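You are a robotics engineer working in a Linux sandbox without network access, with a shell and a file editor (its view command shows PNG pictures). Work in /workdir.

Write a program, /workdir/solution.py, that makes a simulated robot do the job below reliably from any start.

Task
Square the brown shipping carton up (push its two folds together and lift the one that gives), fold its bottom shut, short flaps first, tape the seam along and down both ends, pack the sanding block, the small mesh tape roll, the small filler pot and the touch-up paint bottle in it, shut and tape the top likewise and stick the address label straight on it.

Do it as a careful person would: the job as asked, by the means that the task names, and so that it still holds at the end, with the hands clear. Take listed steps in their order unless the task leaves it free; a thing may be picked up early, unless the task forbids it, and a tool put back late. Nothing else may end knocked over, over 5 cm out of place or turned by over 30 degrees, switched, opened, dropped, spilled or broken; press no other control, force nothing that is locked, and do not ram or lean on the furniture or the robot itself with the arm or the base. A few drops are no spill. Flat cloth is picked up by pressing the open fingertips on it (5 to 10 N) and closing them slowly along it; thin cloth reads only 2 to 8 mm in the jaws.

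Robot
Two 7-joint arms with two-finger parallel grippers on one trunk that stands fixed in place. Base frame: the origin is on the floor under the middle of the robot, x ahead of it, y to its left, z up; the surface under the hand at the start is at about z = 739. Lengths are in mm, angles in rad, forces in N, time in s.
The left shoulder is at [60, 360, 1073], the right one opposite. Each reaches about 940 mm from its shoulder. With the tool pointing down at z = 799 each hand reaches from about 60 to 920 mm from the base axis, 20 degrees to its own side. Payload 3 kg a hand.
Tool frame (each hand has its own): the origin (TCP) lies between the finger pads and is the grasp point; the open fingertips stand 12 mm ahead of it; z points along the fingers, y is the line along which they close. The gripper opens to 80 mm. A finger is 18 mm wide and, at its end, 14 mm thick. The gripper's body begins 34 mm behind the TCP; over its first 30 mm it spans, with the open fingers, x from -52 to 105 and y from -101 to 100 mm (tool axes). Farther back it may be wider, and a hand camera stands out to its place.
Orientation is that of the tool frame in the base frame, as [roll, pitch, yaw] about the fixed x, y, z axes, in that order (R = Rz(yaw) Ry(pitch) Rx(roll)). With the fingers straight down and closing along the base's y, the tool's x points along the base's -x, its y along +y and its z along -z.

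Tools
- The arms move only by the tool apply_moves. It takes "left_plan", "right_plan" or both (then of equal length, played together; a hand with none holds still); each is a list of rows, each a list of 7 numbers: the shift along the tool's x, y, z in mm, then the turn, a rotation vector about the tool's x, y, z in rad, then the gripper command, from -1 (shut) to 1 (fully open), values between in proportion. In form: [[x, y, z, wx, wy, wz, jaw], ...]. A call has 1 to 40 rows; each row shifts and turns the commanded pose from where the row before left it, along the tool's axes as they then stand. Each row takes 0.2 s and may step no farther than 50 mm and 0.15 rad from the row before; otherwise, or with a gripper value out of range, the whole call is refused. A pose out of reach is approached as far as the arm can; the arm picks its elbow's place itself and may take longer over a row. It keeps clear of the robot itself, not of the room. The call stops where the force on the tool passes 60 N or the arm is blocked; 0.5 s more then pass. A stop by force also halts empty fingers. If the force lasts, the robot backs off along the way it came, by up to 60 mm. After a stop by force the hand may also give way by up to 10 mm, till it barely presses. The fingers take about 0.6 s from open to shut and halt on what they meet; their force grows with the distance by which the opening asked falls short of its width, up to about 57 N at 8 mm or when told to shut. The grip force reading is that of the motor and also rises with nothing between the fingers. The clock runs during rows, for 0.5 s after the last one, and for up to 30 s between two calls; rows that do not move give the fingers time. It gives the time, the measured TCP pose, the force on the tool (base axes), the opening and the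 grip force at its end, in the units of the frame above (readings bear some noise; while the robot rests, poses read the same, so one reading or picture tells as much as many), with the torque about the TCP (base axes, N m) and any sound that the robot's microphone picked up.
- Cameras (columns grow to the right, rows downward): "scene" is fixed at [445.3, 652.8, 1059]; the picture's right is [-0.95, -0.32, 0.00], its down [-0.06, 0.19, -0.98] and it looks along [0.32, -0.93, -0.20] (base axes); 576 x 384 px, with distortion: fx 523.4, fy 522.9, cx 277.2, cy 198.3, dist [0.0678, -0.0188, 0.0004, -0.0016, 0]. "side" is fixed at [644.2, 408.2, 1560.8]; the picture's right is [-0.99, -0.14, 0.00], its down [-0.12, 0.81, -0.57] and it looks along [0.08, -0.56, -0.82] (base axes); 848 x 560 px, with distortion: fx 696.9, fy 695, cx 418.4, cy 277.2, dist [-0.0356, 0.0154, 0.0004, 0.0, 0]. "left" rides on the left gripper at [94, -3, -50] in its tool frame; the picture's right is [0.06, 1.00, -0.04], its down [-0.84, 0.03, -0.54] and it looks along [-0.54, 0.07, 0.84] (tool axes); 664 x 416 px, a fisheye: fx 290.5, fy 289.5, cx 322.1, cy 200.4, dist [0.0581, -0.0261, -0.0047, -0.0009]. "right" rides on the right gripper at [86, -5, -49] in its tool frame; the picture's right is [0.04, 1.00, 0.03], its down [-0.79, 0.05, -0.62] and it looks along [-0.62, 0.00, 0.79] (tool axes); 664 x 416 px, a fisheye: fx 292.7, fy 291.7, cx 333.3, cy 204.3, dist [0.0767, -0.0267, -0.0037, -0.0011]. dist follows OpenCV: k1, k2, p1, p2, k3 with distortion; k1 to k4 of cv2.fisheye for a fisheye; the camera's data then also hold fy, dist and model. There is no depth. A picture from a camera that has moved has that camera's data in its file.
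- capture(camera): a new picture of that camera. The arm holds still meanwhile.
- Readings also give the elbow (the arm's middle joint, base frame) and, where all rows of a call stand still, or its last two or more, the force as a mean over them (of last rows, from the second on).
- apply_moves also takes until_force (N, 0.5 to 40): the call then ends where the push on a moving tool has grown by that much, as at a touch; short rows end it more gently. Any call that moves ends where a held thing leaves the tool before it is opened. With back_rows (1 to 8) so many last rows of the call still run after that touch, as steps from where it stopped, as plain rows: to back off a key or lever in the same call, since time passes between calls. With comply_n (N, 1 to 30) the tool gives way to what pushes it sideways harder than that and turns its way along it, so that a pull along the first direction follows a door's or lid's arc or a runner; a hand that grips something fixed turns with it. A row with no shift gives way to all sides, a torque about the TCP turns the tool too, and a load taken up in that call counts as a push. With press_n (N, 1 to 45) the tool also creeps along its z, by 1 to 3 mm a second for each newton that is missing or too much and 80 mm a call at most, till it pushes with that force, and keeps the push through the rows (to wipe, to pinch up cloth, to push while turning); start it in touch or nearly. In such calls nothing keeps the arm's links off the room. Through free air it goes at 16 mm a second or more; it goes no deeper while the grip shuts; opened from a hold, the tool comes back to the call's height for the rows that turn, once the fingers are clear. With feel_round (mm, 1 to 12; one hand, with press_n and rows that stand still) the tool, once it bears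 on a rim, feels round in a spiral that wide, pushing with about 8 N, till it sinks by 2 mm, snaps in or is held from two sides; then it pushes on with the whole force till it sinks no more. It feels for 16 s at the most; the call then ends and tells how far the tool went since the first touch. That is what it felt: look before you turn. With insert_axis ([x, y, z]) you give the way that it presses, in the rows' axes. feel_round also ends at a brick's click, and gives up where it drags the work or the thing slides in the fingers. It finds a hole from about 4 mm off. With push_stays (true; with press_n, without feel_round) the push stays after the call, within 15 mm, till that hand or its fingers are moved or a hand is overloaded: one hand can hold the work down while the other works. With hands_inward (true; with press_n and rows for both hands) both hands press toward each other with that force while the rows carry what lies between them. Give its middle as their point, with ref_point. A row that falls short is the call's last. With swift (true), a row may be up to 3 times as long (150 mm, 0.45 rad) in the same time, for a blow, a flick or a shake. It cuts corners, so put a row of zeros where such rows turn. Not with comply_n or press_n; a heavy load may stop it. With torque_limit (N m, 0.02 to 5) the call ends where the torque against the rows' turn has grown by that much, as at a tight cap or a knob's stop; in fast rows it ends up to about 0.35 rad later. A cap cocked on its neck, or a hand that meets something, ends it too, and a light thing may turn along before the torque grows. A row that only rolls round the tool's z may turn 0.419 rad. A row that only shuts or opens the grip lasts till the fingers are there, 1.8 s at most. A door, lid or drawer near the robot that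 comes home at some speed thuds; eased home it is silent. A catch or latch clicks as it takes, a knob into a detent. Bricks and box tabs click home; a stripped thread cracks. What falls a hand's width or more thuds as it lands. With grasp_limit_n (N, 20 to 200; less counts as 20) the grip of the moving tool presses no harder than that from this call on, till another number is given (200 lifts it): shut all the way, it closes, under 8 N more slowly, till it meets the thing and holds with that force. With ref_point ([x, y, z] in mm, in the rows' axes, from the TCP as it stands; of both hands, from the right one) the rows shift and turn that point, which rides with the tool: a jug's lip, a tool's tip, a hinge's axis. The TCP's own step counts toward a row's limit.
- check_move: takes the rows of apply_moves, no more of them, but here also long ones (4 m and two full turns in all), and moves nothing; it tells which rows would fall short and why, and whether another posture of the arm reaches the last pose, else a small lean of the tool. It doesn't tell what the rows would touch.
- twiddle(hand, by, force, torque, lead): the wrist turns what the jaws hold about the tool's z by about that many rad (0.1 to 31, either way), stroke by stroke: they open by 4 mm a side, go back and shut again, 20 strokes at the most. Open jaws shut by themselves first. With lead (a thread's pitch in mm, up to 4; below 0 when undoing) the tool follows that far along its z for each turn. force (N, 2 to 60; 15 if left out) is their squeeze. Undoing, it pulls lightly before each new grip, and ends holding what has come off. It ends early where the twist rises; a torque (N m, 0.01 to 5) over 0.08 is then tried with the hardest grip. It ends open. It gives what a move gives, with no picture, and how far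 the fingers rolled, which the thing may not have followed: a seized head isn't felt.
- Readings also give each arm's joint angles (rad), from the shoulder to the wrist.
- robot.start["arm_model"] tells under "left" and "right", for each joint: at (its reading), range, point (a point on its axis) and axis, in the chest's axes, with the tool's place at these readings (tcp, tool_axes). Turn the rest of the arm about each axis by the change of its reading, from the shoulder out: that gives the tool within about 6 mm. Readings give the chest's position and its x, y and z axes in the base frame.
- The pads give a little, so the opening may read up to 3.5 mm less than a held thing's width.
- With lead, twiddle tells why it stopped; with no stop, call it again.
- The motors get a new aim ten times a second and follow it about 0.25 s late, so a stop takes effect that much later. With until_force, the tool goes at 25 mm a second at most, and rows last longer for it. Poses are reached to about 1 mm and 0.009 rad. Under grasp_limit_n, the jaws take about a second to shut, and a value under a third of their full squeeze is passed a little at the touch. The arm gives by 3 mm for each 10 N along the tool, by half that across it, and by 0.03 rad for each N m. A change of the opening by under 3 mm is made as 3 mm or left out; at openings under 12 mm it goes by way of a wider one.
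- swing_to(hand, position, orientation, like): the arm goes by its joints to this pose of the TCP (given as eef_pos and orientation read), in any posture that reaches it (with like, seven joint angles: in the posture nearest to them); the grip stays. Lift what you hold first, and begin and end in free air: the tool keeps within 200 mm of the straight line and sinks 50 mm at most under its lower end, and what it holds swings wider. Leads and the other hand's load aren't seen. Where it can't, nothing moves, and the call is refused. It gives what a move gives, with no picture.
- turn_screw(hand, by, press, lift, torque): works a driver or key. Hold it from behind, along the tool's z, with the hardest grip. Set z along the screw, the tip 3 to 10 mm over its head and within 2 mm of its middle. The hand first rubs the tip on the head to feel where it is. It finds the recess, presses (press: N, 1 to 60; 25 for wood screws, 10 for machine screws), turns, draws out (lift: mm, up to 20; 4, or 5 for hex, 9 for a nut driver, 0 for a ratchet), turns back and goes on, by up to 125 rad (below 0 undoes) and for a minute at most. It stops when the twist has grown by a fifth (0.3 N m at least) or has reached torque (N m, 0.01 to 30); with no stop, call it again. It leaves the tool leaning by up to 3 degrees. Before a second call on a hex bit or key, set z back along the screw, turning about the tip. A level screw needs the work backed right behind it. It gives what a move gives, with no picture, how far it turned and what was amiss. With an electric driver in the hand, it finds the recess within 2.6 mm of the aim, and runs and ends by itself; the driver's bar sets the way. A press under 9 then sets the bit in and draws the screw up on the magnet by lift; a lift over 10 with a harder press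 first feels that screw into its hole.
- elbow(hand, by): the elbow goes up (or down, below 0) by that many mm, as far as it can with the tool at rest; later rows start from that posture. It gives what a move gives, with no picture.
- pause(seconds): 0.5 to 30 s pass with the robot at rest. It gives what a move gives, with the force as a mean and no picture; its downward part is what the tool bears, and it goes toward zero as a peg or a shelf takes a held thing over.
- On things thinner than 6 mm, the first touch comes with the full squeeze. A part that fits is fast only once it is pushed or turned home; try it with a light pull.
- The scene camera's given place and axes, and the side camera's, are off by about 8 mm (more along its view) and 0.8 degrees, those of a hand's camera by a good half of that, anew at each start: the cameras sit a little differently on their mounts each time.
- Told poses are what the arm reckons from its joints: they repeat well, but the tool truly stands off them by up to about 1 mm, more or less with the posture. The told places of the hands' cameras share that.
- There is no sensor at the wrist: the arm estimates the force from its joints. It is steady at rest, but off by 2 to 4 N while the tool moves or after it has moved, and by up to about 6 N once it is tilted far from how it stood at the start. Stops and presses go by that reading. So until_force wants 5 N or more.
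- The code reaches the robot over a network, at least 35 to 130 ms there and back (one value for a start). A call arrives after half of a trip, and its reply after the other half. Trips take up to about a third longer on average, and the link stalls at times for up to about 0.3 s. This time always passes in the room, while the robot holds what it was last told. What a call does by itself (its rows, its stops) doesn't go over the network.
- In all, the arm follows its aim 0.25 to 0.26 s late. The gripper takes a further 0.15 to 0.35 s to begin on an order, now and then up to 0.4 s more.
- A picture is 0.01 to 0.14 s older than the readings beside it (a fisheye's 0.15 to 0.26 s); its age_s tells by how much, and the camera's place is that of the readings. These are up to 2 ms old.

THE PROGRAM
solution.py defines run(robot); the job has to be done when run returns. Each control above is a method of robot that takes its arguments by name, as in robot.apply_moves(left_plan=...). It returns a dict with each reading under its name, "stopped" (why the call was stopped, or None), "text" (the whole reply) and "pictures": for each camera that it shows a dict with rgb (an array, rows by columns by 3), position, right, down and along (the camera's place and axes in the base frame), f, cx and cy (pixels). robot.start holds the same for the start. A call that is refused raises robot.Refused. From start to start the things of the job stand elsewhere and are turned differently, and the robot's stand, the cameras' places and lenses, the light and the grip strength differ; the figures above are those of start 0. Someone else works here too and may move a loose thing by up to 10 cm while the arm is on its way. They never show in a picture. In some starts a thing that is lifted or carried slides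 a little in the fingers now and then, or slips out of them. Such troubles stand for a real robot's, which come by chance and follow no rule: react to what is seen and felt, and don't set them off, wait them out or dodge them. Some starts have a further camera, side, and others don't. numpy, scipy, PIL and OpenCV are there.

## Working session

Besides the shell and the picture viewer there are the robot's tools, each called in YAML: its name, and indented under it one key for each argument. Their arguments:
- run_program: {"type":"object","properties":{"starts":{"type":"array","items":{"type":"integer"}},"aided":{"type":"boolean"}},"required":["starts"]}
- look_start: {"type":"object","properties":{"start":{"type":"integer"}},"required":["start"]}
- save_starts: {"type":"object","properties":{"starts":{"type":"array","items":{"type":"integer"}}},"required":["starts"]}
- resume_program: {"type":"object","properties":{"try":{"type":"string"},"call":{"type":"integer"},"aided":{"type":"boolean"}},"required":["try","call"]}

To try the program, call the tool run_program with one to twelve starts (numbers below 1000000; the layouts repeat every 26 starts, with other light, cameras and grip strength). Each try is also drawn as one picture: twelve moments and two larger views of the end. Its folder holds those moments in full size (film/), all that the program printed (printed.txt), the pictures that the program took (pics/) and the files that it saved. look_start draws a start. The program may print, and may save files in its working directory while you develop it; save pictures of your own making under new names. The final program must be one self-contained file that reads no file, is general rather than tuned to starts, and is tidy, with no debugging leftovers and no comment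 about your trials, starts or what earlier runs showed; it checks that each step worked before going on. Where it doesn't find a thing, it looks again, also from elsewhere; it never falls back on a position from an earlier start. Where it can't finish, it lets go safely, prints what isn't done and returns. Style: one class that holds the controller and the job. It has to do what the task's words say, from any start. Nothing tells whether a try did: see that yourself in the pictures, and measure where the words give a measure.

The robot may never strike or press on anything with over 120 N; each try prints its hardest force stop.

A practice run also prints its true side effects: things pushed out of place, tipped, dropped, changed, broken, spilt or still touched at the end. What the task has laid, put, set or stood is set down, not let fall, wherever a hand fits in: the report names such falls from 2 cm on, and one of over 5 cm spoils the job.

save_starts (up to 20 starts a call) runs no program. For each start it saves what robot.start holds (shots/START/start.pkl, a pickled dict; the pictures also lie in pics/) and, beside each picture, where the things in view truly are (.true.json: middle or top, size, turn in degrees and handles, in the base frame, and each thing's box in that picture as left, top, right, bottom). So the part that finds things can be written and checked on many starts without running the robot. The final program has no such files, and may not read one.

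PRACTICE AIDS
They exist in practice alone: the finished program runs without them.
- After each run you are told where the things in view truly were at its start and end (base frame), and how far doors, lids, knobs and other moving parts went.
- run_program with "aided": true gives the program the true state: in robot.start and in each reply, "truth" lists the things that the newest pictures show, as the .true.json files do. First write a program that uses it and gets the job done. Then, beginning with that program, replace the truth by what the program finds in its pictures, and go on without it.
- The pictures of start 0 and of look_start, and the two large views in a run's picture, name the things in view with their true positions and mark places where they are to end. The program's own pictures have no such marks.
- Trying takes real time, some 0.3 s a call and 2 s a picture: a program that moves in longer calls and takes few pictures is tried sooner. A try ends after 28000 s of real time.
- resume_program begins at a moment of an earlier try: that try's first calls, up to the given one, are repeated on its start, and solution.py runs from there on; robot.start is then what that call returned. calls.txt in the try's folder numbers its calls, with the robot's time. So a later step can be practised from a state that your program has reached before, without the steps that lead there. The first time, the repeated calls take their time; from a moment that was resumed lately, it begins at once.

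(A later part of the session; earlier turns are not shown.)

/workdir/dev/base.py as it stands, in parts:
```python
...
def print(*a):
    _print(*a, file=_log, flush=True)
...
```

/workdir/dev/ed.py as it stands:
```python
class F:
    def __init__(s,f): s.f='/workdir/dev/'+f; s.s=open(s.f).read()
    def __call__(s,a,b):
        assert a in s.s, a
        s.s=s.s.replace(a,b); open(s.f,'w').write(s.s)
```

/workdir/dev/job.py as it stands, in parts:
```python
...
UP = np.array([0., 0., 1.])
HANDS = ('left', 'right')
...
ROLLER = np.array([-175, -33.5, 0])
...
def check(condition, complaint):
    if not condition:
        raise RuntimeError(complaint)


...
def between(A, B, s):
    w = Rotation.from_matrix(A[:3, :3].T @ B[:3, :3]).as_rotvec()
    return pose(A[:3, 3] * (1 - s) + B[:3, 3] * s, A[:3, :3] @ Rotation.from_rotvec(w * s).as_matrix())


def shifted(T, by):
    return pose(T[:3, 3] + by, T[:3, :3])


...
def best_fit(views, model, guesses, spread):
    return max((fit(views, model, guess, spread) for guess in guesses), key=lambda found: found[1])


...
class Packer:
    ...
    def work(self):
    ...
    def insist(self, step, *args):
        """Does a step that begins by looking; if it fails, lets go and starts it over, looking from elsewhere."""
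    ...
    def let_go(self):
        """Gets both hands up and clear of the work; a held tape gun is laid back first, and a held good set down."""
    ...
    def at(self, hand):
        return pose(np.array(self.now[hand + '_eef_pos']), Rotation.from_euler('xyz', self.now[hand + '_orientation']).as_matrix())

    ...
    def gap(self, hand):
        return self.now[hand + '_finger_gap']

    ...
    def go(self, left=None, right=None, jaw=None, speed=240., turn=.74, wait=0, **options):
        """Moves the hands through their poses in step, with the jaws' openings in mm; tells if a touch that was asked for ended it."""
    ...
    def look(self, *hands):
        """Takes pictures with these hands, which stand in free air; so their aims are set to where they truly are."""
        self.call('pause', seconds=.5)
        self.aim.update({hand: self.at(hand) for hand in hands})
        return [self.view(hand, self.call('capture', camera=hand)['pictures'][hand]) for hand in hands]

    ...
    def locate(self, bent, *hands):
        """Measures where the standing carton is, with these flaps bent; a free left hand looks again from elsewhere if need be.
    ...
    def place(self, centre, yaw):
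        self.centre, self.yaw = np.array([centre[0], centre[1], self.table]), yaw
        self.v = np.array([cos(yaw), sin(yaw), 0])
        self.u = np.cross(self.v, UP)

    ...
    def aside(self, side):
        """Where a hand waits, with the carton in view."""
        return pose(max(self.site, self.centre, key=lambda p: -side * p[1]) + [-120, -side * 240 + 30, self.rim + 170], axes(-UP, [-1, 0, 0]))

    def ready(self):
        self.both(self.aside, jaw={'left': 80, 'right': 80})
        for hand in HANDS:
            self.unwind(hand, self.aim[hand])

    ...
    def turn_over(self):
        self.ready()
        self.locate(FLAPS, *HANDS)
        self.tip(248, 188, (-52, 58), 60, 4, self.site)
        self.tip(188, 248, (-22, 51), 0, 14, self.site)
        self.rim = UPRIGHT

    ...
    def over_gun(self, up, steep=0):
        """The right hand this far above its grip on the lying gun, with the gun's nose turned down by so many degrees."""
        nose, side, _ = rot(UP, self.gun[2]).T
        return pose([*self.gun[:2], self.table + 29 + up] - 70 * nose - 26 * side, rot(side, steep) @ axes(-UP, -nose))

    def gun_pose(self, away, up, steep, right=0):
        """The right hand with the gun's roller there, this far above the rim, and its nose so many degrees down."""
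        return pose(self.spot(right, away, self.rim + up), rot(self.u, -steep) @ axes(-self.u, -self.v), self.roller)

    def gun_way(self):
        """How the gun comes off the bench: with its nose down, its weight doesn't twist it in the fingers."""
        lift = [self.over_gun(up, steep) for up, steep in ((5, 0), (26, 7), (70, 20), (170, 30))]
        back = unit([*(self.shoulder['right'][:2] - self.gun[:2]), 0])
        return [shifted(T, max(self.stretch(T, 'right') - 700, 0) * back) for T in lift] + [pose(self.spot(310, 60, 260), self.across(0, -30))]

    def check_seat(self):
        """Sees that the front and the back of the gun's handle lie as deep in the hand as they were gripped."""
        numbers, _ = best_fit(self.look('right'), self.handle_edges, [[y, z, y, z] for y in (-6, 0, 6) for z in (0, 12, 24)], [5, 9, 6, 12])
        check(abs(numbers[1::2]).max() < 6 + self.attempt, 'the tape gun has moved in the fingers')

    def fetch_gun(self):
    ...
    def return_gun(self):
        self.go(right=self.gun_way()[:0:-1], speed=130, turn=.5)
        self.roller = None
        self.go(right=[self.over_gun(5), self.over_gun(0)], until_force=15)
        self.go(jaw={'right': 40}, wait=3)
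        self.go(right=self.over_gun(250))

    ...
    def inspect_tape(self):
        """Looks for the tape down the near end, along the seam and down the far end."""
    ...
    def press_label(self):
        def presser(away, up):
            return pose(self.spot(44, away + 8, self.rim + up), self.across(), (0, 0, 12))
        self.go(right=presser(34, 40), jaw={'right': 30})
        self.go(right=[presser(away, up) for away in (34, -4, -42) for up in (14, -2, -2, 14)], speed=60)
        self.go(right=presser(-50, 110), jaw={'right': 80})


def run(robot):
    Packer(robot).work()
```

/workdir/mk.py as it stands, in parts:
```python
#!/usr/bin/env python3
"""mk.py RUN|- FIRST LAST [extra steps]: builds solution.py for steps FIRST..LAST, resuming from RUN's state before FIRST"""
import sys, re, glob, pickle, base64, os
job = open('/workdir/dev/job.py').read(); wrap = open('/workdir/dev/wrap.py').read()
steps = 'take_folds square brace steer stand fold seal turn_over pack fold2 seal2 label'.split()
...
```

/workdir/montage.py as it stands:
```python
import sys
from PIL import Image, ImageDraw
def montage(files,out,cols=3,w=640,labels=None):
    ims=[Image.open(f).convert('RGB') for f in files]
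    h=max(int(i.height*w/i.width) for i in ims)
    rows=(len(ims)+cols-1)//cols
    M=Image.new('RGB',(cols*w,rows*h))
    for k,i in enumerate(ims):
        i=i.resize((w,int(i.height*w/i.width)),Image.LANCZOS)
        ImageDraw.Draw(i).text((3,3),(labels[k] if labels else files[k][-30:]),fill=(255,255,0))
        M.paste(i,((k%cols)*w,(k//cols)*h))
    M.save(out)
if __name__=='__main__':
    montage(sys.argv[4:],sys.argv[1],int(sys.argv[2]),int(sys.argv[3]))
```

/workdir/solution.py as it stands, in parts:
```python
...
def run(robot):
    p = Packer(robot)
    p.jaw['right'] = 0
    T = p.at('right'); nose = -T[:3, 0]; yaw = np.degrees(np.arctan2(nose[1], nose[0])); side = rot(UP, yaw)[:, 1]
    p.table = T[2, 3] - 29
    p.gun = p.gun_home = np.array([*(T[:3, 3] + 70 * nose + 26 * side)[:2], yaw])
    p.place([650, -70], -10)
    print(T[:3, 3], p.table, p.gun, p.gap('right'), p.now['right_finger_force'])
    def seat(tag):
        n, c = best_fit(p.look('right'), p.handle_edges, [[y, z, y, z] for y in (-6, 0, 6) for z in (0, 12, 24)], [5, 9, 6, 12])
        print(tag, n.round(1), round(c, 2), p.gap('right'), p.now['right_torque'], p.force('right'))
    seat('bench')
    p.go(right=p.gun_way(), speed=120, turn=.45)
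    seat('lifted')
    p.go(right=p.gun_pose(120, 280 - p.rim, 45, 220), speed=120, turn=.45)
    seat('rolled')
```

```bash
cd /workdir/dev && PYTHONPATH=. python3 - <<'E'
from ed import F
rep=F('job.py')
rep('''        numbers, _ = best_fit(self.look('right'), self.handle_edges, [[y, z, y, z] for y in (-6, 0, 6) for z in (0, 12, 24)], [5, 9, 6, 12])
        check(abs(numbers[1::2]).max() < 6 + self.attempt, 'the tape gun has moved in the fingers')
''','''        numbers, clarity = best_fit(self.look('right'), self.handle_edges, [[y, z, y, z] for y in (-6, 0, 6) for z in (0, 12, 24)], [5, 9, 6, 12])
        check(clarity > .42 - .02 * self.attempt and abs(numbers[1::2]).max() < 6 + self.attempt, "the tape gun doesn't show as it was gripped")
''')
rep('''        self.go(right=self.gun_way()[:0:-1], speed=130, turn=.5)
        self.roller = None
        self.go(right=[self.over_gun(5), self.over_gun(0)], until_force=15)
''','''        """Lays the gun back by touch; if its nose meets the bench early, it has turned in the fingers, and the hand leans back to level it."""
        self.go(right=self.gun_way()[-1], speed=130, turn=.5)
        self.roller = None
        self.go(right=[*self.gun_way()[-2::-1], self.over_gun(0)], turn=.5, until_force=15)
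        up = self.at('right')[2, 3] - self.table
        if up > 90 and self.gap('right') > 12:
            self.go(right=shifted(self.aim['right'], 25 * UP), speed=60)
            self.go(right=[self.over_gun(up, -20), self.over_gun(60, -20), self.over_gun(0)], turn=.4, until_force=20)
''')
rep('''for up in (14, -2, -2, 14)], speed=60)''','''for up in (14, 7, 4, 1, -2, -2, 14)], speed=60)''')
E
cd ..
python3 - <<'E'
s=open('dev/job.py').read()
s=s.replace('''    Packer(robot).work()
''','''    p = Packer(robot)
    p.jaw = {'right': 0, 'left': 42}
    p.table = 739.8
    p.gun = p.gun_home = np.array([784.3, -365.8, -16.9])
    p.place([645, -117], -11); p.site = p.centre; p.roller = ROLLER
    call = p.call
    def logged(name, **a):
        r = call(name, **a)
        if name == 'apply_moves' and 'right_plan' in a:
            print(r['time_s'], r['right_eef_pos'], r['right_contact_force'], r['right_finger_gap'], (r['stopped'] or '')[:90], re.findall('heard.*', r['text']))
            robot.capture(camera='right')
        return r
    p.call = logged
    p.let_go()
    p.call = call
    p.insist(p.seal)
    print('sealed')
''')
open('solution.py','w').write(s)
E
```

```text
(no output)
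```

resume_program:
  try: "099_start5223"
  call: 218

```text
start 5223: the program ran to its end; ended at 411 s after 107 calls; force stops 0; side effects: none; picture: runs/103_start5223/film.png
truly, at the start (base frame, mm): brown shipping carton middle [713.0, 24.0, 742.0], turned -108.0 degrees; sanding block middle [626.0, 279.0, 760.0], turned -109.0 degrees; brown shipping carton inside top [671.0, 38.0, 828.0], turned -108.0 degrees; small mesh tape roll middle [682.0, 340.0, 769.0], turned 15.0 degrees; small filler pot middle [803.0, 323.0, 771.0], turned 19.0 degrees; touch-up paint bottle middle [750.0, 215.0, 775.0], turned 87.0 degrees; address label middle [890.0, -170.0, 815.0], turned -91.0 degrees; brown shipping carton back wall middle [660.0, -137.0, 751.0], turned to 178.0 degrees (shut 90.0, open 0.0); brown shipping carton back bottom flap middle [571.0, -108.0, 751.0], turned to 0.0 degrees (shut 90.0, open 0.0); brown shipping carton right bottom flap middle [563.0, -142.0, 745.0], turned to -0.0 degrees (shut 90.0, open 0.0); brown shipping carton back top flap middle [749.0, -167.0, 751.0], turned to 0.0 degrees (shut 90.0, open 0.0); brown shipping carton left bottom flap middle [639.0, 86.0, 749.0], turned to 0.0 degrees (shut 90.0, open 0.0); touch-up goods board middle [714.0, 300.0, 746.0], turned -114.0 degrees; brown shipping carton front bottom flap middle [624.0, 54.0, 742.0], turned to 0.0 degrees (shut 90.0, open 0.0); red tape gun middle [747.0, -364.0, 769.0], turned -17.0 degrees; brown shipping carton left wall middle [725.0, 57.0, 749.0], turned to 2.0 degrees (shut 90.0, open 0.0)
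truly, at the end (base frame, mm): brown shipping carton middle [665.0, -23.0, 876.0], turned 167.0 degrees; sanding block middle [626.0, 279.0, 760.0], turned -109.0 degrees; brown shipping carton inside top [645.0, -108.0, 921.0], turned 167.0 degrees; small mesh tape roll middle [682.0, 340.0, 769.0], turned 15.0 degrees; small filler pot middle [803.0, 323.0, 771.0], turned 19.0 degrees; touch-up paint bottle middle [750.0, 215.0, 775.0], turned 87.0 degrees; address label middle [890.0, -170.0, 815.0], turned -91.0 degrees; brown shipping carton back bottom flap middle [629.0, -149.0, 927.0], turned to 90.2 degrees (shut 90.0, open 0.0); brown shipping carton back wall middle [620.0, -191.0, 876.0], turned to 92.3 degrees (shut 90.0, open 0.0); brown shipping carton left bottom flap middle [719.0, -123.0, 923.0], turned to 90.0 degrees (shut 90.0, open 0.0); brown shipping carton right bottom flap middle [565.0, -91.0, 923.0], turned to 90.0 degrees (shut 90.0, open 0.0); brown shipping carton front bottom flap middle [655.0, -65.0, 927.0], turned to 90.3 degrees (shut 90.0, open 0.0); brown shipping carton left wall middle [761.0, -134.0, 876.0], turned to 87.7 degrees (shut 90.0, open 0.0); brown shipping carton right wall middle [523.0, -80.0, 876.0], turned to 87.7 degrees (shut 90.0, open 0.0); brown shipping carton back top flap middle [620.0, -190.0, 783.0], turned to 0.5 degrees (shut 90.0, open 0.0); red tape gun middle [746.0, -364.0, 769.0], turned -17.0 degrees
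truly, parts that move: brown shipping carton back wall turns from 90 (shut) to 0 (open) degrees: 178 at the start, 92.2 to 178 on the way, 92.3 at the end; brown shipping carton back bottom flap turns from 90 (shut) to 0 (open) degrees: 0 at the start, 0 to 90.3 on the way, 90.2 at the end; brown shipping carton right bottom flap turns from 90 (shut) to 0 (open) degrees: -0 at the start, -0 to 90 on the way, 90 at the end; brown shipping carton back top flap turns from 90 (shut) to 0 (open) degrees: 0 at the start, 0 to 1.1 on the way, 0.5 at the end; brown shipping carton left bottom flap turns from 90 (shut) to 0 (open) degrees: 0 at the start, 0 to 90 on the way, 90 at the end; brown shipping carton front bottom flap turns from 90 (shut) to 0 (open) degrees: 0 at the start, 0 to 90.3 on the way, 90.3 at the end; brown shipping carton left wall turns from 90 (shut) to 0 (open) degrees: 2 at the start, 2 to 87.8 on the way, 87.7 at the end; brown shipping carton left top flap turns from 90 (shut) to 0 (open) degrees: 0.1 at the start, 0.1 to 0.1 on the way, 0.1 at the end
272.5 [751.6, -254.2, 1142.4] [2.9, 1.5, -4.7] 22.1  ['heard: rip, snap']
277.0 [639.3, -429.9, 1000.7] [0.4, 0.9, -4.6] 22.1  []
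289.0 [694.4, -363.6, 769.7] [1.3, -0.2, 1.0] 22.1  []
290.5 [709.4, -370.2, 768.9] [1.1, 0.4, 4.4] 22.1  []
293.1 [708.5, -369.7, 769.0] [0.4, 0.0, 0.1] 40.0  []
295.1 [708.6, -370.6, 1015.8] [0.0, 0.1, -0.2] 40.0  []
sealed
```

resume_program:
  try: "099_start5223"
  call: 222

```text
start 5223: the program crashed; ended at 549 s after 421 calls; force stops 1, the hardest at 73 N; side effects: owner gun is still touched; picture: runs/104_start5223/film.png
truly, at the start (base frame, mm): brown shipping carton middle [713.0, 24.0, 742.0], turned -108.0 degrees; sanding block middle [626.0, 279.0, 760.0], turned -109.0 degrees; brown shipping carton inside top [671.0, 38.0, 828.0], turned -108.0 degrees; small mesh tape roll middle [682.0, 340.0, 769.0], turned 15.0 degrees; small filler pot middle [803.0, 323.0, 771.0], turned 19.0 degrees; touch-up paint bottle middle [750.0, 215.0, 775.0], turned 87.0 degrees; address label middle [890.0, -170.0, 815.0], turned -91.0 degrees; brown shipping carton back wall middle [660.0, -137.0, 751.0], turned to 178.0 degrees (shut 90.0, open 0.0); brown shipping carton back bottom flap middle [571.0, -108.0, 751.0], turned to 0.0 degrees (shut 90.0, open 0.0); brown shipping carton right bottom flap middle [563.0, -142.0, 745.0], turned to -0.0 degrees (shut 90.0, open 0.0); brown shipping carton back top flap middle [749.0, -167.0, 751.0], turned to 0.0 degrees (shut 90.0, open 0.0); brown shipping carton left bottom flap middle [639.0, 86.0, 749.0], turned to 0.0 degrees (shut 90.0, open 0.0); touch-up goods board middle [714.0, 300.0, 746.0], turned -114.0 degrees; brown shipping carton front bottom flap middle [624.0, 54.0, 742.0], turned to 0.0 degrees (shut 90.0, open 0.0); red tape gun middle [747.0, -364.0, 769.0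], turned -17.0 degrees; brown shipping carton left wall middle [725.0, 57.0, 749.0], turned to 2.0 degrees (shut 90.0, open 0.0)
truly, at the end (base frame, mm): brown shipping carton middle [675.0, -29.0, 876.0], turned 155.0 degrees; sanding block middle [626.0, 279.0, 760.0], turned -109.0 degrees; brown shipping carton inside top [639.0, -107.0, 921.0], turned 155.0 degrees; small mesh tape roll middle [682.0, 340.0, 769.0], turned 15.0 degrees; small filler pot middle [803.0, 323.0, 771.0], turned 19.0 degrees; touch-up paint bottle middle [750.0, 215.0, 775.0], turned 87.0 degrees; address label middle [890.0, -170.0, 815.0], turned -91.0 degrees; red tape gun middle [457.0, -364.0, 1030.0], turned -41.0 degrees; brown shipping carton back wall middle [597.0, -183.0, 876.0], turned to 92.3 degrees (shut 90.0, open 0.0); brown shipping carton right bottom flap middle [564.0, -75.0, 923.0], turned to 90.0 degrees (shut 90.0, open 0.0); brown shipping carton back bottom flap middle [615.0, -144.0, 927.0], turned to 90.2 degrees (shut 90.0, open 0.0); brown shipping carton right wall middle [525.0, -55.0, 876.0], turned to 87.7 degrees (shut 90.0, open 0.0); brown shipping carton front bottom flap middle [657.0, -68.0, 927.0], turned to 90.3 degrees (shut 90.0, open 0.0); brown shipping carton left bottom flap middle [708.0, -138.0, 923.0], turned to 90.0 degrees (shut 90.0, open 0.0); brown shipping carton right top flap middle [526.0, -55.0, 786.0], turned to 0.2 degrees (shut 90.0, open 0.0); brown shipping carton front top flap middle [675.0, -29.0, 783.0], turned to 0.8 degrees (shut 90.0, open 0.0)
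truly, parts that move: brown shipping carton back wall turns from 90 (shut) to 0 (open) degrees: 178 at the start, 92.3 to 178 on the way, 92.3 at the end; brown shipping carton back bottom flap turns from 90 (shut) to 0 (open) degrees: 0 at the start, 0 to 90.3 on the way, 90.2 at the end; brown shipping carton right bottom flap turns from 90 (shut) to 0 (open) degrees: -0 at the start, -0 to 90 on the way, 90 at the end; brown shipping carton back top flap turns from 90 (shut) to 0 (open) degrees: 0 at the start, 0 to 1.2 on the way, 0.3 at the end; brown shipping carton left bottom flap turns from 90 (shut) to 0 (open) degrees: 0 at the start, 0 to 90 on the way, 90 at the end; brown shipping carton front bottom flap turns from 90 (shut) to 0 (open) degrees: 0 at the start, 0 to 90.3 on the way, 90.3 at the end; brown shipping carton left wall turns from 90 (shut) to 0 (open) degrees: 2 at the start, 2 to 87.7 on the way, 87.7 at the end; brown shipping carton right wall turns from 90 (shut) to 0 (open) degrees: 87.7 at the start, 87.7 to 87.7 on the way, 87.7 at the end
281.7 [693.8, -489.6, 1038.0] [0.9, 0.6, -3.8] 22.1  []
283.3 [644.1, -431.6, 998.1] [2.7, -0.1, -4.6] 22.1  []
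288.0 [698.8, -379.9, 953.9] [1.6, 0.6, -3.0] 22.1 stopped in row 3 (right hand): the force on the tool changed by as much as was asked; the  []
289.4 [698.7, -380.0, 978.7] [0.7, -0.3, -5.0] 22.1  []
301.2 [710.2, -370.0, 784.8] [-0.1, 0.6, -0.8] 21.8 stopped in row 21 (right hand): the force on the tool changed by as much as was asked; the []
303.2 [709.0, -369.4, 784.1] [1.3, 0.4, -0.4] 39.7  []
304.9 [710.3, -371.2, 1019.7] [1.7, 0.3, -0.2] 39.7  []
Trying again: a pose is out of reach.
While letting go: a pose is out of reach.
Trying again: the tape gun could not be laid back.
While letting go: a pose is out of reach.
Trying again: the tape gun could not be laid back.
While letting go: a pose is out of reach.
Trying again: the tape gun could not be laid back.
While letting go: a pose is out of reach.
Trying again: the tape gun could not be laid back.
While letting go: a pose is out of reach.
Traceback (most recent call last):
  File "solution.py", line 1170, in run
    p.insist(p.seal)
    ~~~~~~~~^^^^^^^^
  File "solution.py", line 270, in insist
    return step(*args)
  File "solution.py", line 831, in seal
    check(self.roller is None, 'the tape gun could not be laid back')
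    ~~~~~^^^^^^^^^^^^^^^^^^^^^^^^^^^^^^^^^^^^^^^^^^^^^^^^^^^^^^^^^^^^
  File "solution.py", line 40, in check
    raise RuntimeError(complaint)
RuntimeError: the tape gun could not be laid back
```

```bash
cd /workdir && python3 montage.py /tmp/m.png 5 380 $(ls runs/103_start5223/pics/*right.png | head -5) $(ls runs/104_start5223/pics/*right.png | head -10)
```

```text
(no output)
```

View /tmp/m.png

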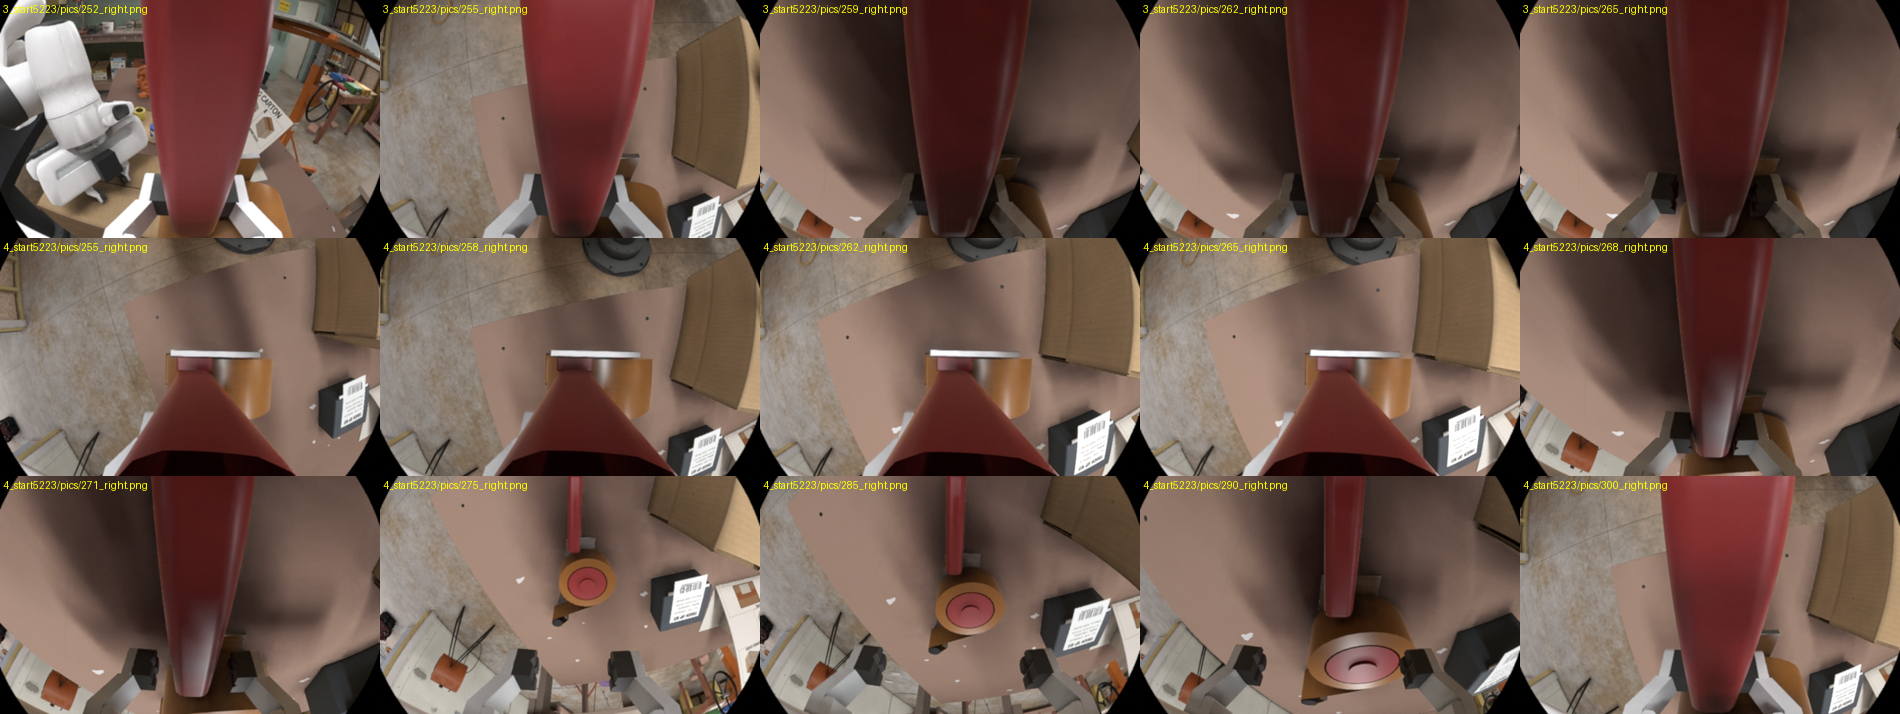

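```bash
cd /workdir; d=runs/104_start5223; head -3 $d/calls.txt; grep -v check_move $d/calls.txt | awk '$2>300{printf "%s:%s:%s ", $1,$2,substr($4,1,3)}' | cut -c1-1500
```

```text
1 0.1 s check_move
2 2.8 s apply_moves
3 3.9 s pause
236:301.2:app 237:301.3:cap 239:303.2:app 240:303.3:cap 242:304.9:app 243:305.0:cap 245:307.4:app 247:311.5:app 249:313.6:app 251:316.3:app 252:317.4:pau 253:317.5:cap 255:319.7:app 256:320.8:pau 257:320.9:cap 259:322.4:app 261:324.9:app 263:326.8:app 265:331.4:app 266:332.5:pau 267:332.6:cap 269:337.4:app 271:338.2:app 272:339.3:pau 273:339.4:cap 275:345.9:app 277:347.4:app 279:349.0:app 281:350.1:app 283:351.2:app 285:352.8:app 286:353.9:pau 287:354.0:cap 288:355.5:pau 289:355.6:cap 291:358.6:app 293:362.9:app 295:366.6:app 297:369.0:app 299:371.4:app 301:376.3:app 303:381.8:app 305:383.4:app 307:385.3:app 309:387.3:app 311:392.4:app 313:396.1:app 315:398.0:app 317:399.0:app 319:399.9:app 321:400.9:app 323:401.7:app 325:402.6:app 327:403.5:app 329:404.4:app 331:405.3:app 333:406.2:app 335:407.1:app 337:407.9:app 339:408.8:app 341:409.7:app 343:410.5:app 345:411.4:app 347:412.3:app 349:413.2:app 351:414.1:app 353:415.1:app 355:416.0:app 357:416.9:app 359:417.8:app 361:418.6:app 363:419.5:app 365:420.4:app 367:421.3:app 369:422.2:app 371:423.2:app 373:424.0:app 375:424.9:app 377:425.8:app 379:426.6:app 381:427.5:app 383:428.4:app 385:429.3:app 387:430.1:app 389:431.0:app 391:431.9:app 393:432.8:app 395:433.7:app 397:434.6:app 399:435.5:app 401:436.4:app 403:437.3:app 405:438.2:app 407:439.1:app 409:440.6:app 411:441.7:app 413:442.8:app 415:443.6:app 417:444.6:app 419:445.4:app 421:446.3:app 423:447.2:app 425:448.1:app 427:449.1:app 429:449.9:app 431:450.9:app 433:451.8:app 43
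```

```bash
cd /workdir && python3 - <<'E'
s=open('dev/job.py').read()
s=s.replace('''    Packer(robot).work()
''','''    p = Packer(robot)
    print(robot.start['text'][-900:]); print(p.arms['right']['range'])
    p.jaw = {'right': 0, 'left': 80}
    p.table = 739.8
    p.gun = p.gun_home = np.array([784.3, -365.8, -16.9])
    p.place([639, -107], -25); p.site = p.centre; p.roller = ROLLER
    T = p.gun_way()[-1]
    step = np.linalg.inv(p.at('right')) @ T
    print(robot.check_move(right_plan=[[*step[:3, 3], *Rotation.from_matrix(step[:3, :3]).as_rotvec(), -1]])['text'])
    robot.capture(camera='scene')
    r = robot.swing_to(hand='right', position=T[:3, 3].tolist(), orientation=Rotation.from_matrix(T[:3, :3]).as_euler('xyz').tolist(), like=[0, .2, 0, 2, 0, 1, 0])
    print(r['text'][-700:])
''')
open('solution.py','w').write(s)
E
```

```text
(no output)
```

resume_program:
  try: "104_start5223"
  call: 323

```text
start 5223: the program crashed; ended at 400 s after 3 calls; force stops 1, the hardest at 73 N; side effects: owner gun is still touched; picture: runs/105_start5223/film.png
truly, at the start (base frame, mm): brown shipping carton middle [713.0, 24.0, 742.0], turned -108.0 degrees; sanding block middle [626.0, 279.0, 760.0], turned -109.0 degrees; brown shipping carton inside top [671.0, 38.0, 828.0], turned -108.0 degrees; small mesh tape roll middle [682.0, 340.0, 769.0], turned 15.0 degrees; small filler pot middle [803.0, 323.0, 771.0], turned 19.0 degrees; touch-up paint bottle middle [750.0, 215.0, 775.0], turned 87.0 degrees; address label middle [890.0, -170.0, 815.0], turned -91.0 degrees; brown shipping carton back wall middle [660.0, -137.0, 751.0], turned to 178.0 degrees (shut 90.0, open 0.0); brown shipping carton back bottom flap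 middle [571.0, -108.0, 751.0], turned to 0.0 degrees (shut 90.0, open 0.0); brown shipping carton right bottom flap middle [563.0, -142.0, 745.0], turned to -0.0 degrees (shut 90.0, open 0.0); brown shipping carton back top flap middle [749.0, -167.0, 751.0], turned to 0.0 degrees (shut 90.0, open 0.0); brown shipping carton left bottom flap middle [639.0, 86.0, 749.0], turned to 0.0 degrees (shut 90.0, open 0.0); touch-up goods board middle [714.0, 300.0, 746.0], turned -114.0 degrees; brown shipping carton front bottom flap middle [624.0, 54.0, 742.0], turned to 0.0 degrees (shut 90.0, open 0.0); red tape gun middle [747.0, -364.0, 769.0], turned -17.0 degrees; brown shipping carton left wall middle [725.0, 57.0, 749.0], turned to 2.0 degrees (shut 90.0, open 0.0)
truly, at the end (base frame, mm): brown shipping carton middle [674.0, -27.0, 876.0], turned 155.0 degrees; sanding block middle [626.0, 279.0, 760.0], turned -109.0 degrees; brown shipping carton inside top [638.0, -105.0, 921.0], turned 155.0 degrees; small mesh tape roll middle [682.0, 340.0, 769.0], turned 15.0 degrees; small filler pot middle [803.0, 323.0, 771.0], turned 19.0 degrees; touch-up paint bottle middle [750.0, 215.0, 775.0], turned 87.0 degrees; address label middle [890.0, -170.0, 815.0], turned -91.0 degrees; red tape gun middle [438.0, -298.0, 1107.0], turned -25.0 degrees; brown shipping carton right bottom flap middle [563.0, -73.0, 923.0], turned to 90.0 degrees (shut 90.0, open 0.0); brown shipping carton right wall middle [524.0, -53.0, 876.0], turned to 87.7 degrees (shut 90.0, open 0.0); brown shipping carton back bottom flap middle [614.0, -142.0, 927.0], turned to 90.2 degrees (shut 90.0, open 0.0); brown shipping carton back wall middle [596.0, -182.0, 876.0], turned to 92.3 degrees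 (shut 90.0, open 0.0); brown shipping carton front bottom flap middle [656.0, -66.0, 927.0], turned to 90.3 degrees (shut 90.0, open 0.0); brown shipping carton right top flap middle [525.0, -53.0, 786.0], turned to 0.2 degrees (shut 90.0, open 0.0); brown shipping carton left bottom flap middle [707.0, -135.0, 923.0], turned to 90.0 degrees (shut 90.0, open 0.0); brown shipping carton back top flap middle [596.0, -181.0, 783.0], turned to 0.1 degrees (shut 90.0, open 0.0)
truly, parts that move: brown shipping carton back wall turns from 90 (shut) to 0 (open) degrees: 178 at the start, 92.3 to 178 on the way, 92.3 at the end; brown shipping carton back bottom flap turns from 90 (shut) to 0 (open) degrees: 0 at the start, 0 to 90.3 on the way, 90.2 at the end; brown shipping carton right bottom flap turns from 90 (shut) to 0 (open) degrees: -0 at the start, -0 to 90 on the way, 90 at the end; brown shipping carton back top flap turns from 90 (shut) to 0 (open) degrees: 0 at the start, 0 to 1.2 on the way, 0.1 at the end; brown shipping carton left bottom flap turns from 90 (shut) to 0 (open) degrees: 0 at the start, 0 to 90 on the way, 90 at the end; brown shipping carton front bottom flap turns from 90 (shut) to 0 (open) degrees: 0 at the start, 0 to 90.3 on the way, 90.3 at the end; brown shipping carton left wall turns from 90 (shut) to 0 (open) degrees: 2 at the start, 2 to 87.7 on the way, 87.7 at the end; brown shipping carton right wall turns from 90 (shut) to 0 (open) degrees: 87.7 at the start, 87.7 to 87.7 on the way, 87.7 at the end
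3.14]
left_contact_force: [0.2, -0.2, 0.2]
left_torque: [0.08, -0.23, -0.01]
left_finger_gap: 80.0
left_finger_force: 0.1
left_joint angles: [-0.503, -0.298, 0.857, 2.215, 0.248, 1.136, 0.229]
left_elbow: [53.9, 285.0, 1391.0]
right_eef_pos: [401.6, -285.2, 1103.3]
right_orientation: [1.761, -0.37, 2.71]
right_contact_force: [2.6, 1.5, -3.5]
right_torque: [-0.11, 0.54, 0.1]
right_finger_gap: 22.1
right_finger_force: 58.2
right_joint angles: [1.344, -1.518, -1.279, 2.492, 2.848, -0.576, -2.218]
right_elbow: [65.8, -684.1, 1113.0]
right hand out of reach, approached as far as the arm can: row 1 (row 1: joint 5, 6 at its end (1 is at the shoulder); short by 23.0 mm and 0.14 rad)
right joints allow a turn about the tool's z of: [4.189, -1.396]
chest position: [0.0, -0.2, 1072.9]
chest axes: [[1.0, 0.0, -0.0001], [0.0, 1.0, 0.0001], [0.0001, -0.0001, 1.0]]
stops so far: 1, the hardest at 73 N
[[-2.86234, 2.86234], [-1.72788, 1.72788], [-2.86234, 2.86234], [0.10472, 3.03687], [-2.86234, 2.86234], [-0.57596, 3.12414], [-3.64774, 2.07694]]
right hand would fall short: row 1 (row 1: joint 5, 6 at its end (1 is at the shoulder); short by 229.0 mm and 1.379 rad; another posture of the arm reaches the last pose)
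Traceback (most recent call last):
  File "solution.py", line 1165, in run
    r = robot.swing_to(hand='right', position=T[:3, 3].tolist(), orientation=Rotation.from_matrix(T[:3, :3]).as_euler('xyz').tolist(), like=[0, .2, 0, 2, 0, 1, 0])
Refused: it found no way there; nothing moved
```

```bash
cd /workdir && python3 - <<'E'
s=open('dev/job.py').read()
s=s.replace('''    Packer(robot).work()
''','''    p = Packer(robot)
    p.jaw = {'right': 0, 'left': 80}
    p.table = 739.8
    p.gun = p.gun_home = np.array([784.3, -365.8, -16.9])
    p.place([639, -107], -25); p.site = p.centre; p.roller = ROLLER
    T, H = p.gun_way()[-1], p.at('right')
    plain = [0, .2, 0, 2, 0, 1, 0]
    for tag, G, like in (('goal any', T, None), ('here plain', H, plain), ('half plain', between(H, T, .5), plain), ('here any', H, None), ('high plain', shifted(T, 120 * UP), plain)):
        try:
            r = p.call('swing_to', hand='right', position=G[:3, 3].tolist(), orientation=Rotation.from_matrix(G[:3, :3]).as_euler('xyz').tolist(), **({'like': like} if like else {}))
            print(tag, 'ok', r['right_joint angles'], r['right_eef_pos'], r['stopped'], r['right_finger_gap'], r['time_s'])
            p.aim['right'] = p.at('right')
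            p.return_gun(); print('returned'); break
        except (robot.Refused, RuntimeError) as e:
            print(tag, e)
''')
open('solution.py','w').write(s)
E
```

```text
(no output)
```

resume_program:
  try: "104_start5223"
  call: 323

```text
start 5223: the program ran to its end; ended at 417 s after 41 calls; force stops 0; side effects: owner gun is still touched; picture: runs/106_start5223/film.png
truly, at the start (base frame, mm): brown shipping carton middle [713.0, 24.0, 742.0], turned -108.0 degrees; sanding block middle [626.0, 279.0, 760.0], turned -109.0 degrees; brown shipping carton inside top [671.0, 38.0, 828.0], turned -108.0 degrees; small mesh tape roll middle [682.0, 340.0, 769.0], turned 15.0 degrees; small filler pot middle [803.0, 323.0, 771.0], turned 19.0 degrees; touch-up paint bottle middle [750.0, 215.0, 775.0], turned 87.0 degrees; address label middle [890.0, -170.0, 815.0], turned -91.0 degrees; brown shipping carton back wall middle [660.0, -137.0, 751.0], turned to 178.0 degrees (shut 90.0, open 0.0); brown shipping carton back bottom flap middle [571.0, -108.0, 751.0], turned to 0.0 degrees (shut 90.0, open 0.0); brown shipping carton right bottom flap middle [563.0, -142.0, 745.0], turned to -0.0 degrees (shut 90.0, open 0.0); brown shipping carton back top flap middle [749.0, -167.0, 751.0], turned to 0.0 degrees (shut 90.0, open 0.0); brown shipping carton left bottom flap middle [639.0, 86.0, 749.0], turned to 0.0 degrees (shut 90.0, open 0.0); touch-up goods board middle [714.0, 300.0, 746.0], turned -114.0 degrees; brown shipping carton front bottom flap middle [624.0, 54.0, 742.0], turned to 0.0 degrees (shut 90.0, open 0.0); red tape gun middle [747.0, -364.0, 769.0], turned -17.0 degrees; brown shipping carton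 left wall middle [725.0, 57.0, 749.0], turned to 2.0 degrees (shut 90.0, open 0.0)
truly, at the end (base frame, mm): brown shipping carton middle [674.0, -27.0, 876.0], turned 155.0 degrees; sanding block middle [626.0, 279.0, 760.0], turned -109.0 degrees; brown shipping carton inside top [638.0, -105.0, 921.0], turned 155.0 degrees; small mesh tape roll middle [682.0, 340.0, 769.0], turned 15.0 degrees; small filler pot middle [803.0, 323.0, 771.0], turned 19.0 degrees; touch-up paint bottle middle [750.0, 215.0, 775.0], turned 87.0 degrees; address label middle [890.0, -170.0, 815.0], turned -91.0 degrees; red tape gun middle [450.0, -294.0, 1094.0], turned -27.0 degrees; brown shipping carton back bottom flap middle [614.0, -142.0, 927.0], turned to 90.2 degrees (shut 90.0, open 0.0); brown shipping carton right bottom flap middle [563.0, -73.0, 923.0], turned to 90.0 degrees (shut 90.0, open 0.0); brown shipping carton back wall middle [596.0, -182.0, 876.0], turned to 92.3 degrees (shut 90.0, open 0.0); brown shipping carton right wall middle [524.0, -53.0, 876.0], turned to 87.7 degrees (shut 90.0, open 0.0); brown shipping carton front bottom flap middle [656.0, -66.0, 927.0], turned to 90.3 degrees (shut 90.0, open 0.0); brown shipping carton left bottom flap middle [707.0, -135.0, 923.0], turned to 90.0 degrees (shut 90.0, open 0.0); brown shipping carton back top flap middle [596.0, -181.0, 783.0], turned to 0.1 degrees (shut 90.0, open 0.0); brown shipping carton right top flap middle [525.0, -53.0, 786.0], turned to 0.2 degrees (shut 90.0, open 0.0)
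truly, parts that move: brown shipping carton back wall turns from 90 (shut) to 0 (open) degrees: 178 at the start, 92.3 to 178 on the way, 92.3 at the end; brown shipping carton back bottom flap turns from 90 (shut) to 0 (open) degrees: 0 at the start, 0 to 90.2 on the way, 90.2 at the end; brown shipping carton right bottom flap turns from 90 (shut) to 0 (open) degrees: -0 at the start, -0 to 90 on the way, 90 at the end; brown shipping carton back top flap turns from 90 (shut) to 0 (open) degrees: 0 at the start, 0 to 0.1 on the way, 0.1 at the end; brown shipping carton left bottom flap turns from 90 (shut) to 0 (open) degrees: 0 at the start, 0 to 90 on the way, 90 at the end; brown shipping carton front bottom flap turns from 90 (shut) to 0 (open) degrees: 0 at the start, 0 to 90.3 on the way, 90.3 at the end; brown shipping carton left wall turns from 90 (shut) to 0 (open) degrees: 2 at the start, 2 to 2 on the way, 2 at the end; brown shipping carton right wall turns from 90 (shut) to 0 (open) degrees: 87.7 at the start, 87.7 to 87.7 on the way, 87.7 at the end
goal any it found no way there; nothing moved
here plain it found no way there; nothing moved
half plain it found no way there; nothing moved
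here any ok [1.344, -1.518, -1.279, 2.492, 2.848, -0.576, -2.218] [401.6, -285.2, 1103.2] None 22.1 401.1
here any a pose is out of reach
high plain it found no way there; nothing moved
```

```bash
cd /workdir && python3 - <<'E'
s=open('dev/job.py').read()
s=s.replace('''    Packer(robot).work()
''','''    p = Packer(robot)
    p.jaw = {'right': 0, 'left': 80}
    p.table = 739.8
    p.gun = p.gun_home = np.array([784.3, -365.8, -16.9])
    p.place([639, -107], -25); p.site = p.centre; p.roller = ROLLER
    for G in (p.gun_pose(-70, 90, 42), p.gun_pose(130, 90, 80), p.gun_pose(120, 94, 45, 220), p.gun_way()[-1]):
        try:
            p.go(right=G, speed=120, turn=.45)
        except (robot.Refused, RuntimeError) as e:
            print(e)
        print(p.now['right_joint angles'], p.now['right_eef_pos'], p.now['time_s'])
''')
open('solution.py','w').write(s)
E
```

```text
(no output)
```

resume_program:
  try: "104_start5223"
  call: 323

```text
start 5223: the program ran to its end; ended at 416 s after 8 calls; force stops 0; side effects: owner gun is still touched; picture: runs/107_start5223/film.png
truly, at the start (base frame, mm): brown shipping carton middle [713.0, 24.0, 742.0], turned -108.0 degrees; sanding block middle [626.0, 279.0, 760.0], turned -109.0 degrees; brown shipping carton inside top [671.0, 38.0, 828.0], turned -108.0 degrees; small mesh tape roll middle [682.0, 340.0, 769.0], turned 15.0 degrees; small filler pot middle [803.0, 323.0, 771.0], turned 19.0 degrees; touch-up paint bottle middle [750.0, 215.0, 775.0], turned 87.0 degrees; address label middle [890.0, -170.0, 815.0], turned -91.0 degrees; brown shipping carton back wall middle [660.0, -137.0, 751.0], turned to 178.0 degrees (shut 90.0, open 0.0); brown shipping carton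 back bottom flap middle [571.0, -108.0, 751.0], turned to 0.0 degrees (shut 90.0, open 0.0); brown shipping carton right bottom flap middle [563.0, -142.0, 745.0], turned to -0.0 degrees (shut 90.0, open 0.0); brown shipping carton back top flap middle [749.0, -167.0, 751.0], turned to 0.0 degrees (shut 90.0, open 0.0); brown shipping carton left bottom flap middle [639.0, 86.0, 749.0], turned to 0.0 degrees (shut 90.0, open 0.0); touch-up goods board middle [714.0, 300.0, 746.0], turned -114.0 degrees; brown shipping carton front bottom flap middle [624.0, 54.0, 742.0], turned to 0.0 degrees (shut 90.0, open 0.0); red tape gun middle [747.0, -364.0, 769.0], turned -17.0 degrees; brown shipping carton left wall middle [725.0, 57.0, 749.0], turned to 2.0 degrees (shut 90.0, open 0.0)
truly, at the end (base frame, mm): brown shipping carton middle [674.0, -27.0, 876.0], turned 155.0 degrees; sanding block middle [626.0, 279.0, 760.0], turned -109.0 degrees; brown shipping carton inside top [638.0, -105.0, 921.0], turned 155.0 degrees; small mesh tape roll middle [682.0, 340.0, 769.0], turned 15.0 degrees; small filler pot middle [803.0, 323.0, 771.0], turned 19.0 degrees; touch-up paint bottle middle [750.0, 215.0, 775.0], turned 87.0 degrees; address label middle [890.0, -170.0, 815.0], turned -91.0 degrees; red tape gun middle [596.0, -411.0, 983.0], turned -25.0 degrees; brown shipping carton back wall middle [596.0, -182.0, 876.0], turned to 92.3 degrees (shut 90.0, open 0.0); brown shipping carton back bottom flap middle [614.0, -142.0, 927.0], turned to 90.2 degrees (shut 90.0, open 0.0); brown shipping carton right bottom flap middle [563.0, -73.0, 923.0], turned to 90.0 degrees (shut 90.0, open 0.0); brown shipping carton right wall middle [524.0, -53.0, 876.0],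 turned to 87.7 degrees (shut 90.0, open 0.0); brown shipping carton front bottom flap middle [656.0, -66.0, 927.0], turned to 90.3 degrees (shut 90.0, open 0.0); brown shipping carton back top flap middle [596.0, -181.0, 783.0], turned to 0.1 degrees (shut 90.0, open 0.0); brown shipping carton left bottom flap middle [707.0, -135.0, 923.0], turned to 90.0 degrees (shut 90.0, open 0.0); brown shipping carton left wall middle [746.0, -155.0, 876.0], turned to 87.7 degrees (shut 90.0, open 0.0)
truly, parts that move: brown shipping carton back wall turns from 90 (shut) to 0 (open) degrees: 178 at the start, 92.3 to 178 on the way, 92.3 at the end; brown shipping carton back bottom flap turns from 90 (shut) to 0 (open) degrees: 0 at the start, 0 to 90.2 on the way, 90.2 at the end; brown shipping carton right bottom flap turns from 90 (shut) to 0 (open) degrees: -0 at the start, -0 to 90 on the way, 90 at the end; brown shipping carton back top flap turns from 90 (shut) to 0 (open) degrees: 0 at the start, 0 to 0.1 on the way, 0.1 at the end; brown shipping carton left bottom flap turns from 90 (shut) to 0 (open) degrees: 0 at the start, 0 to 90 on the way, 90 at the end; brown shipping carton front bottom flap turns from 90 (shut) to 0 (open) degrees: 0 at the start, 0 to 90.3 on the way, 90.3 at the end; brown shipping carton left wall turns from 90 (shut) to 0 (open) degrees: 2 at the start, 2 to 87.7 on the way, 87.7 at the end; brown shipping carton right wall turns from 90 (shut) to 0 (open) degrees: 87.7 at the start, 87.7 to 87.7 on the way, 87.7 at the end
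[1.922, -0.993, -1.22, 2.388, 2.557, 0.211, -1.18] [478.9, -30.9, 1156.9] 403.3
[0.726, 0.374, -0.759, 1.792, 1.997, 1.299, 0.89] [760.3, -162.6, 1193.6] 408.4
[0.646, -0.316, -0.88, 2.442, 1.525, 1.239, 0.103] [563.4, -314.6, 1166.9] 411.4
[0.681, 0.398, -0.939, 1.871, 0.377, 1.578, 0.031] [561.9, -413.9, 1000.1] 415.7
```

```bash
cd /workdir/dev && PYTHONPATH=. python3 - <<'E'
from ed import F
rep=F('job.py')
rep('''        self.go(right=self.gun_way()[-1], speed=130, turn=.5)
''','''        if abs(self.now['right_joint angles'][4]) > 2.8:
            # A wrist that has wound up to its end along the seam comes free only by the way back.
            self.go(right=[self.gun_pose(-70, 90, 42), self.gun_pose(130, 90, 80), self.gun_pose(120, 280 - self.rim, 45, 220)], speed=120, turn=.45)
        self.go(right=self.gun_way()[-1], speed=130, turn=.5)
''')
E
cd ..
python3 - <<'E'
s=open('dev/job.py').read()
s=s.replace('''    Packer(robot).work()
''','''    p = Packer(robot)
    p.jaw = {'right': 0, 'left': 80}
    p.table = 739.8
    p.gun = p.gun_home = np.array([784.3, -365.8, -16.9])
    p.place([639, -107], -25); p.site = p.centre; p.roller = ROLLER
    print(p.now['right_joint angles'], p.now['left_eef_pos'])
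    p.go(left=p.aside(-1))
    p.return_gun(); p.inspect_tape(); print('sealed')
    p.turn_over(); p.ready(); p.locate([], *HANDS); print(p.centre, p.yaw)
''')
open('solution.py','w').write(s)
E
```

```text
(no output)
```

resume_program:
  try: "104_start5223"
  call: 315

```text
start 5223: the program crashed; ended at 416 s after 78 calls; force stops 0; side effects: none; picture: runs/108_start5223/film.png
truly, at the start (base frame, mm): brown shipping carton middle [713.0, 24.0, 742.0], turned -108.0 degrees; sanding block middle [626.0, 279.0, 760.0], turned -109.0 degrees; brown shipping carton inside top [671.0, 38.0, 828.0], turned -108.0 degrees; small mesh tape roll middle [682.0, 340.0, 769.0], turned 15.0 degrees; small filler pot middle [803.0, 323.0, 771.0], turned 19.0 degrees; touch-up paint bottle middle [750.0, 215.0, 775.0], turned 87.0 degrees; address label middle [890.0, -170.0, 815.0], turned -91.0 degrees; brown shipping carton back wall middle [660.0, -137.0, 751.0], turned to 178.0 degrees (shut 90.0, open 0.0); brown shipping carton back bottom flap middle [571.0, -108.0, 751.0], turned to 0.0 degrees (shut 90.0, open 0.0); brown shipping carton right bottom flap middle [563.0, -142.0, 745.0], turned to -0.0 degrees (shut 90.0, open 0.0); brown shipping carton back top flap middle [749.0, -167.0, 751.0], turned to 0.0 degrees (shut 90.0, open 0.0); brown shipping carton left bottom flap middle [639.0, 86.0, 749.0], turned to 0.0 degrees (shut 90.0, open 0.0); touch-up goods board middle [714.0, 300.0, 746.0], turned -114.0 degrees; brown shipping carton front bottom flap middle [624.0, 54.0, 742.0], turned to 0.0 degrees (shut 90.0, open 0.0); red tape gun middle [747.0, -364.0, 769.0], turned -17.0 degrees; brown shipping carton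 left wall middle [725.0, 57.0, 749.0], turned to 2.0 degrees (shut 90.0, open 0.0)
truly, at the end (base frame, mm): brown shipping carton middle [502.0, -126.0, 175.0], turned -12.0 degrees; sanding block middle [626.0, 279.0, 760.0], turned -109.0 degrees; brown shipping carton inside top [512.0, -83.0, 89.0], turned -12.0 degrees; small mesh tape roll middle [682.0, 340.0, 769.0], turned 15.0 degrees; small filler pot middle [803.0, 323.0, 771.0], turned 19.0 degrees; touch-up paint bottle middle [750.0, 215.0, 775.0], turned 87.0 degrees; address label middle [890.0, -170.0, 815.0], turned -91.0 degrees; touch-up goods board middle [714.0, 300.0, 746.0], turned -114.0 degrees; red tape gun middle [708.0, -441.0, 767.0], turned -107.0 degrees
truly, parts that move: brown shipping carton back wall turns from 90 (shut) to 0 (open) degrees: 178 at the start, 92.2 to 178 on the way, 92.3 at the end; brown shipping carton back bottom flap turns from 90 (shut) to 0 (open) degrees: 0 at the start, 0 to 87.2 on the way, 49 at the end; brown shipping carton right bottom flap turns from 90 (shut) to 0 (open) degrees: -0 at the start, -0 to 89.7 on the way, 88.8 at the end; brown shipping carton back top flap turns from 90 (shut) to 0 (open) degrees: 0 at the start, -0.5 to 0.9 on the way, 0.3 at the end; brown shipping carton left bottom flap turns from 90 (shut) to 0 (open) degrees: 0 at the start, 0 to 89.7 on the way, 89 at the end; brown shipping carton front bottom flap turns from 90 (shut) to 0 (open) degrees: 0 at the start, 0 to 88.1 on the way, 58.1 at the end; brown shipping carton left wall turns from 90 (shut) to 0 (open) degrees: 2 at the start, 2 to 87.8 on the way, 87.7 at the end; brown shipping carton right wall turns from 90 (shut) to 0 (open) degrees: 87.7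 at the start, 87.7 to 87.8 on the way, 87.7 at the end
[0.735, -0.607, -0.463, 2.787, 2.854, -0.571, -1.773] [453.0, 24.6, 985.2]
Traceback (most recent call last):
  File "solution.py", line 1165, in run
    p.return_gun(); p.inspect_tape(); print('sealed')
    ~~~~~~~~~~~~^^
  File "solution.py", line 884, in return_gun
    self.go(right=self.gun_way()[-1], speed=130, turn=.5)
    ~~~~~~~^^^^^^^^^^^^^^^^^^^^^^^^^^^^^^^^^^^^^^^^^^^^^^
  File "solution.py", line 348, in go
    check(far < 40, 'a pose is out of reach')
    ~~~~~^^^^^^^^^^^^^^^^^^^^^^^^^^^^^^^^^^^^
  File "solution.py", line 40, in check
    raise RuntimeError(complaint)
RuntimeError: a pose is out of reach
```

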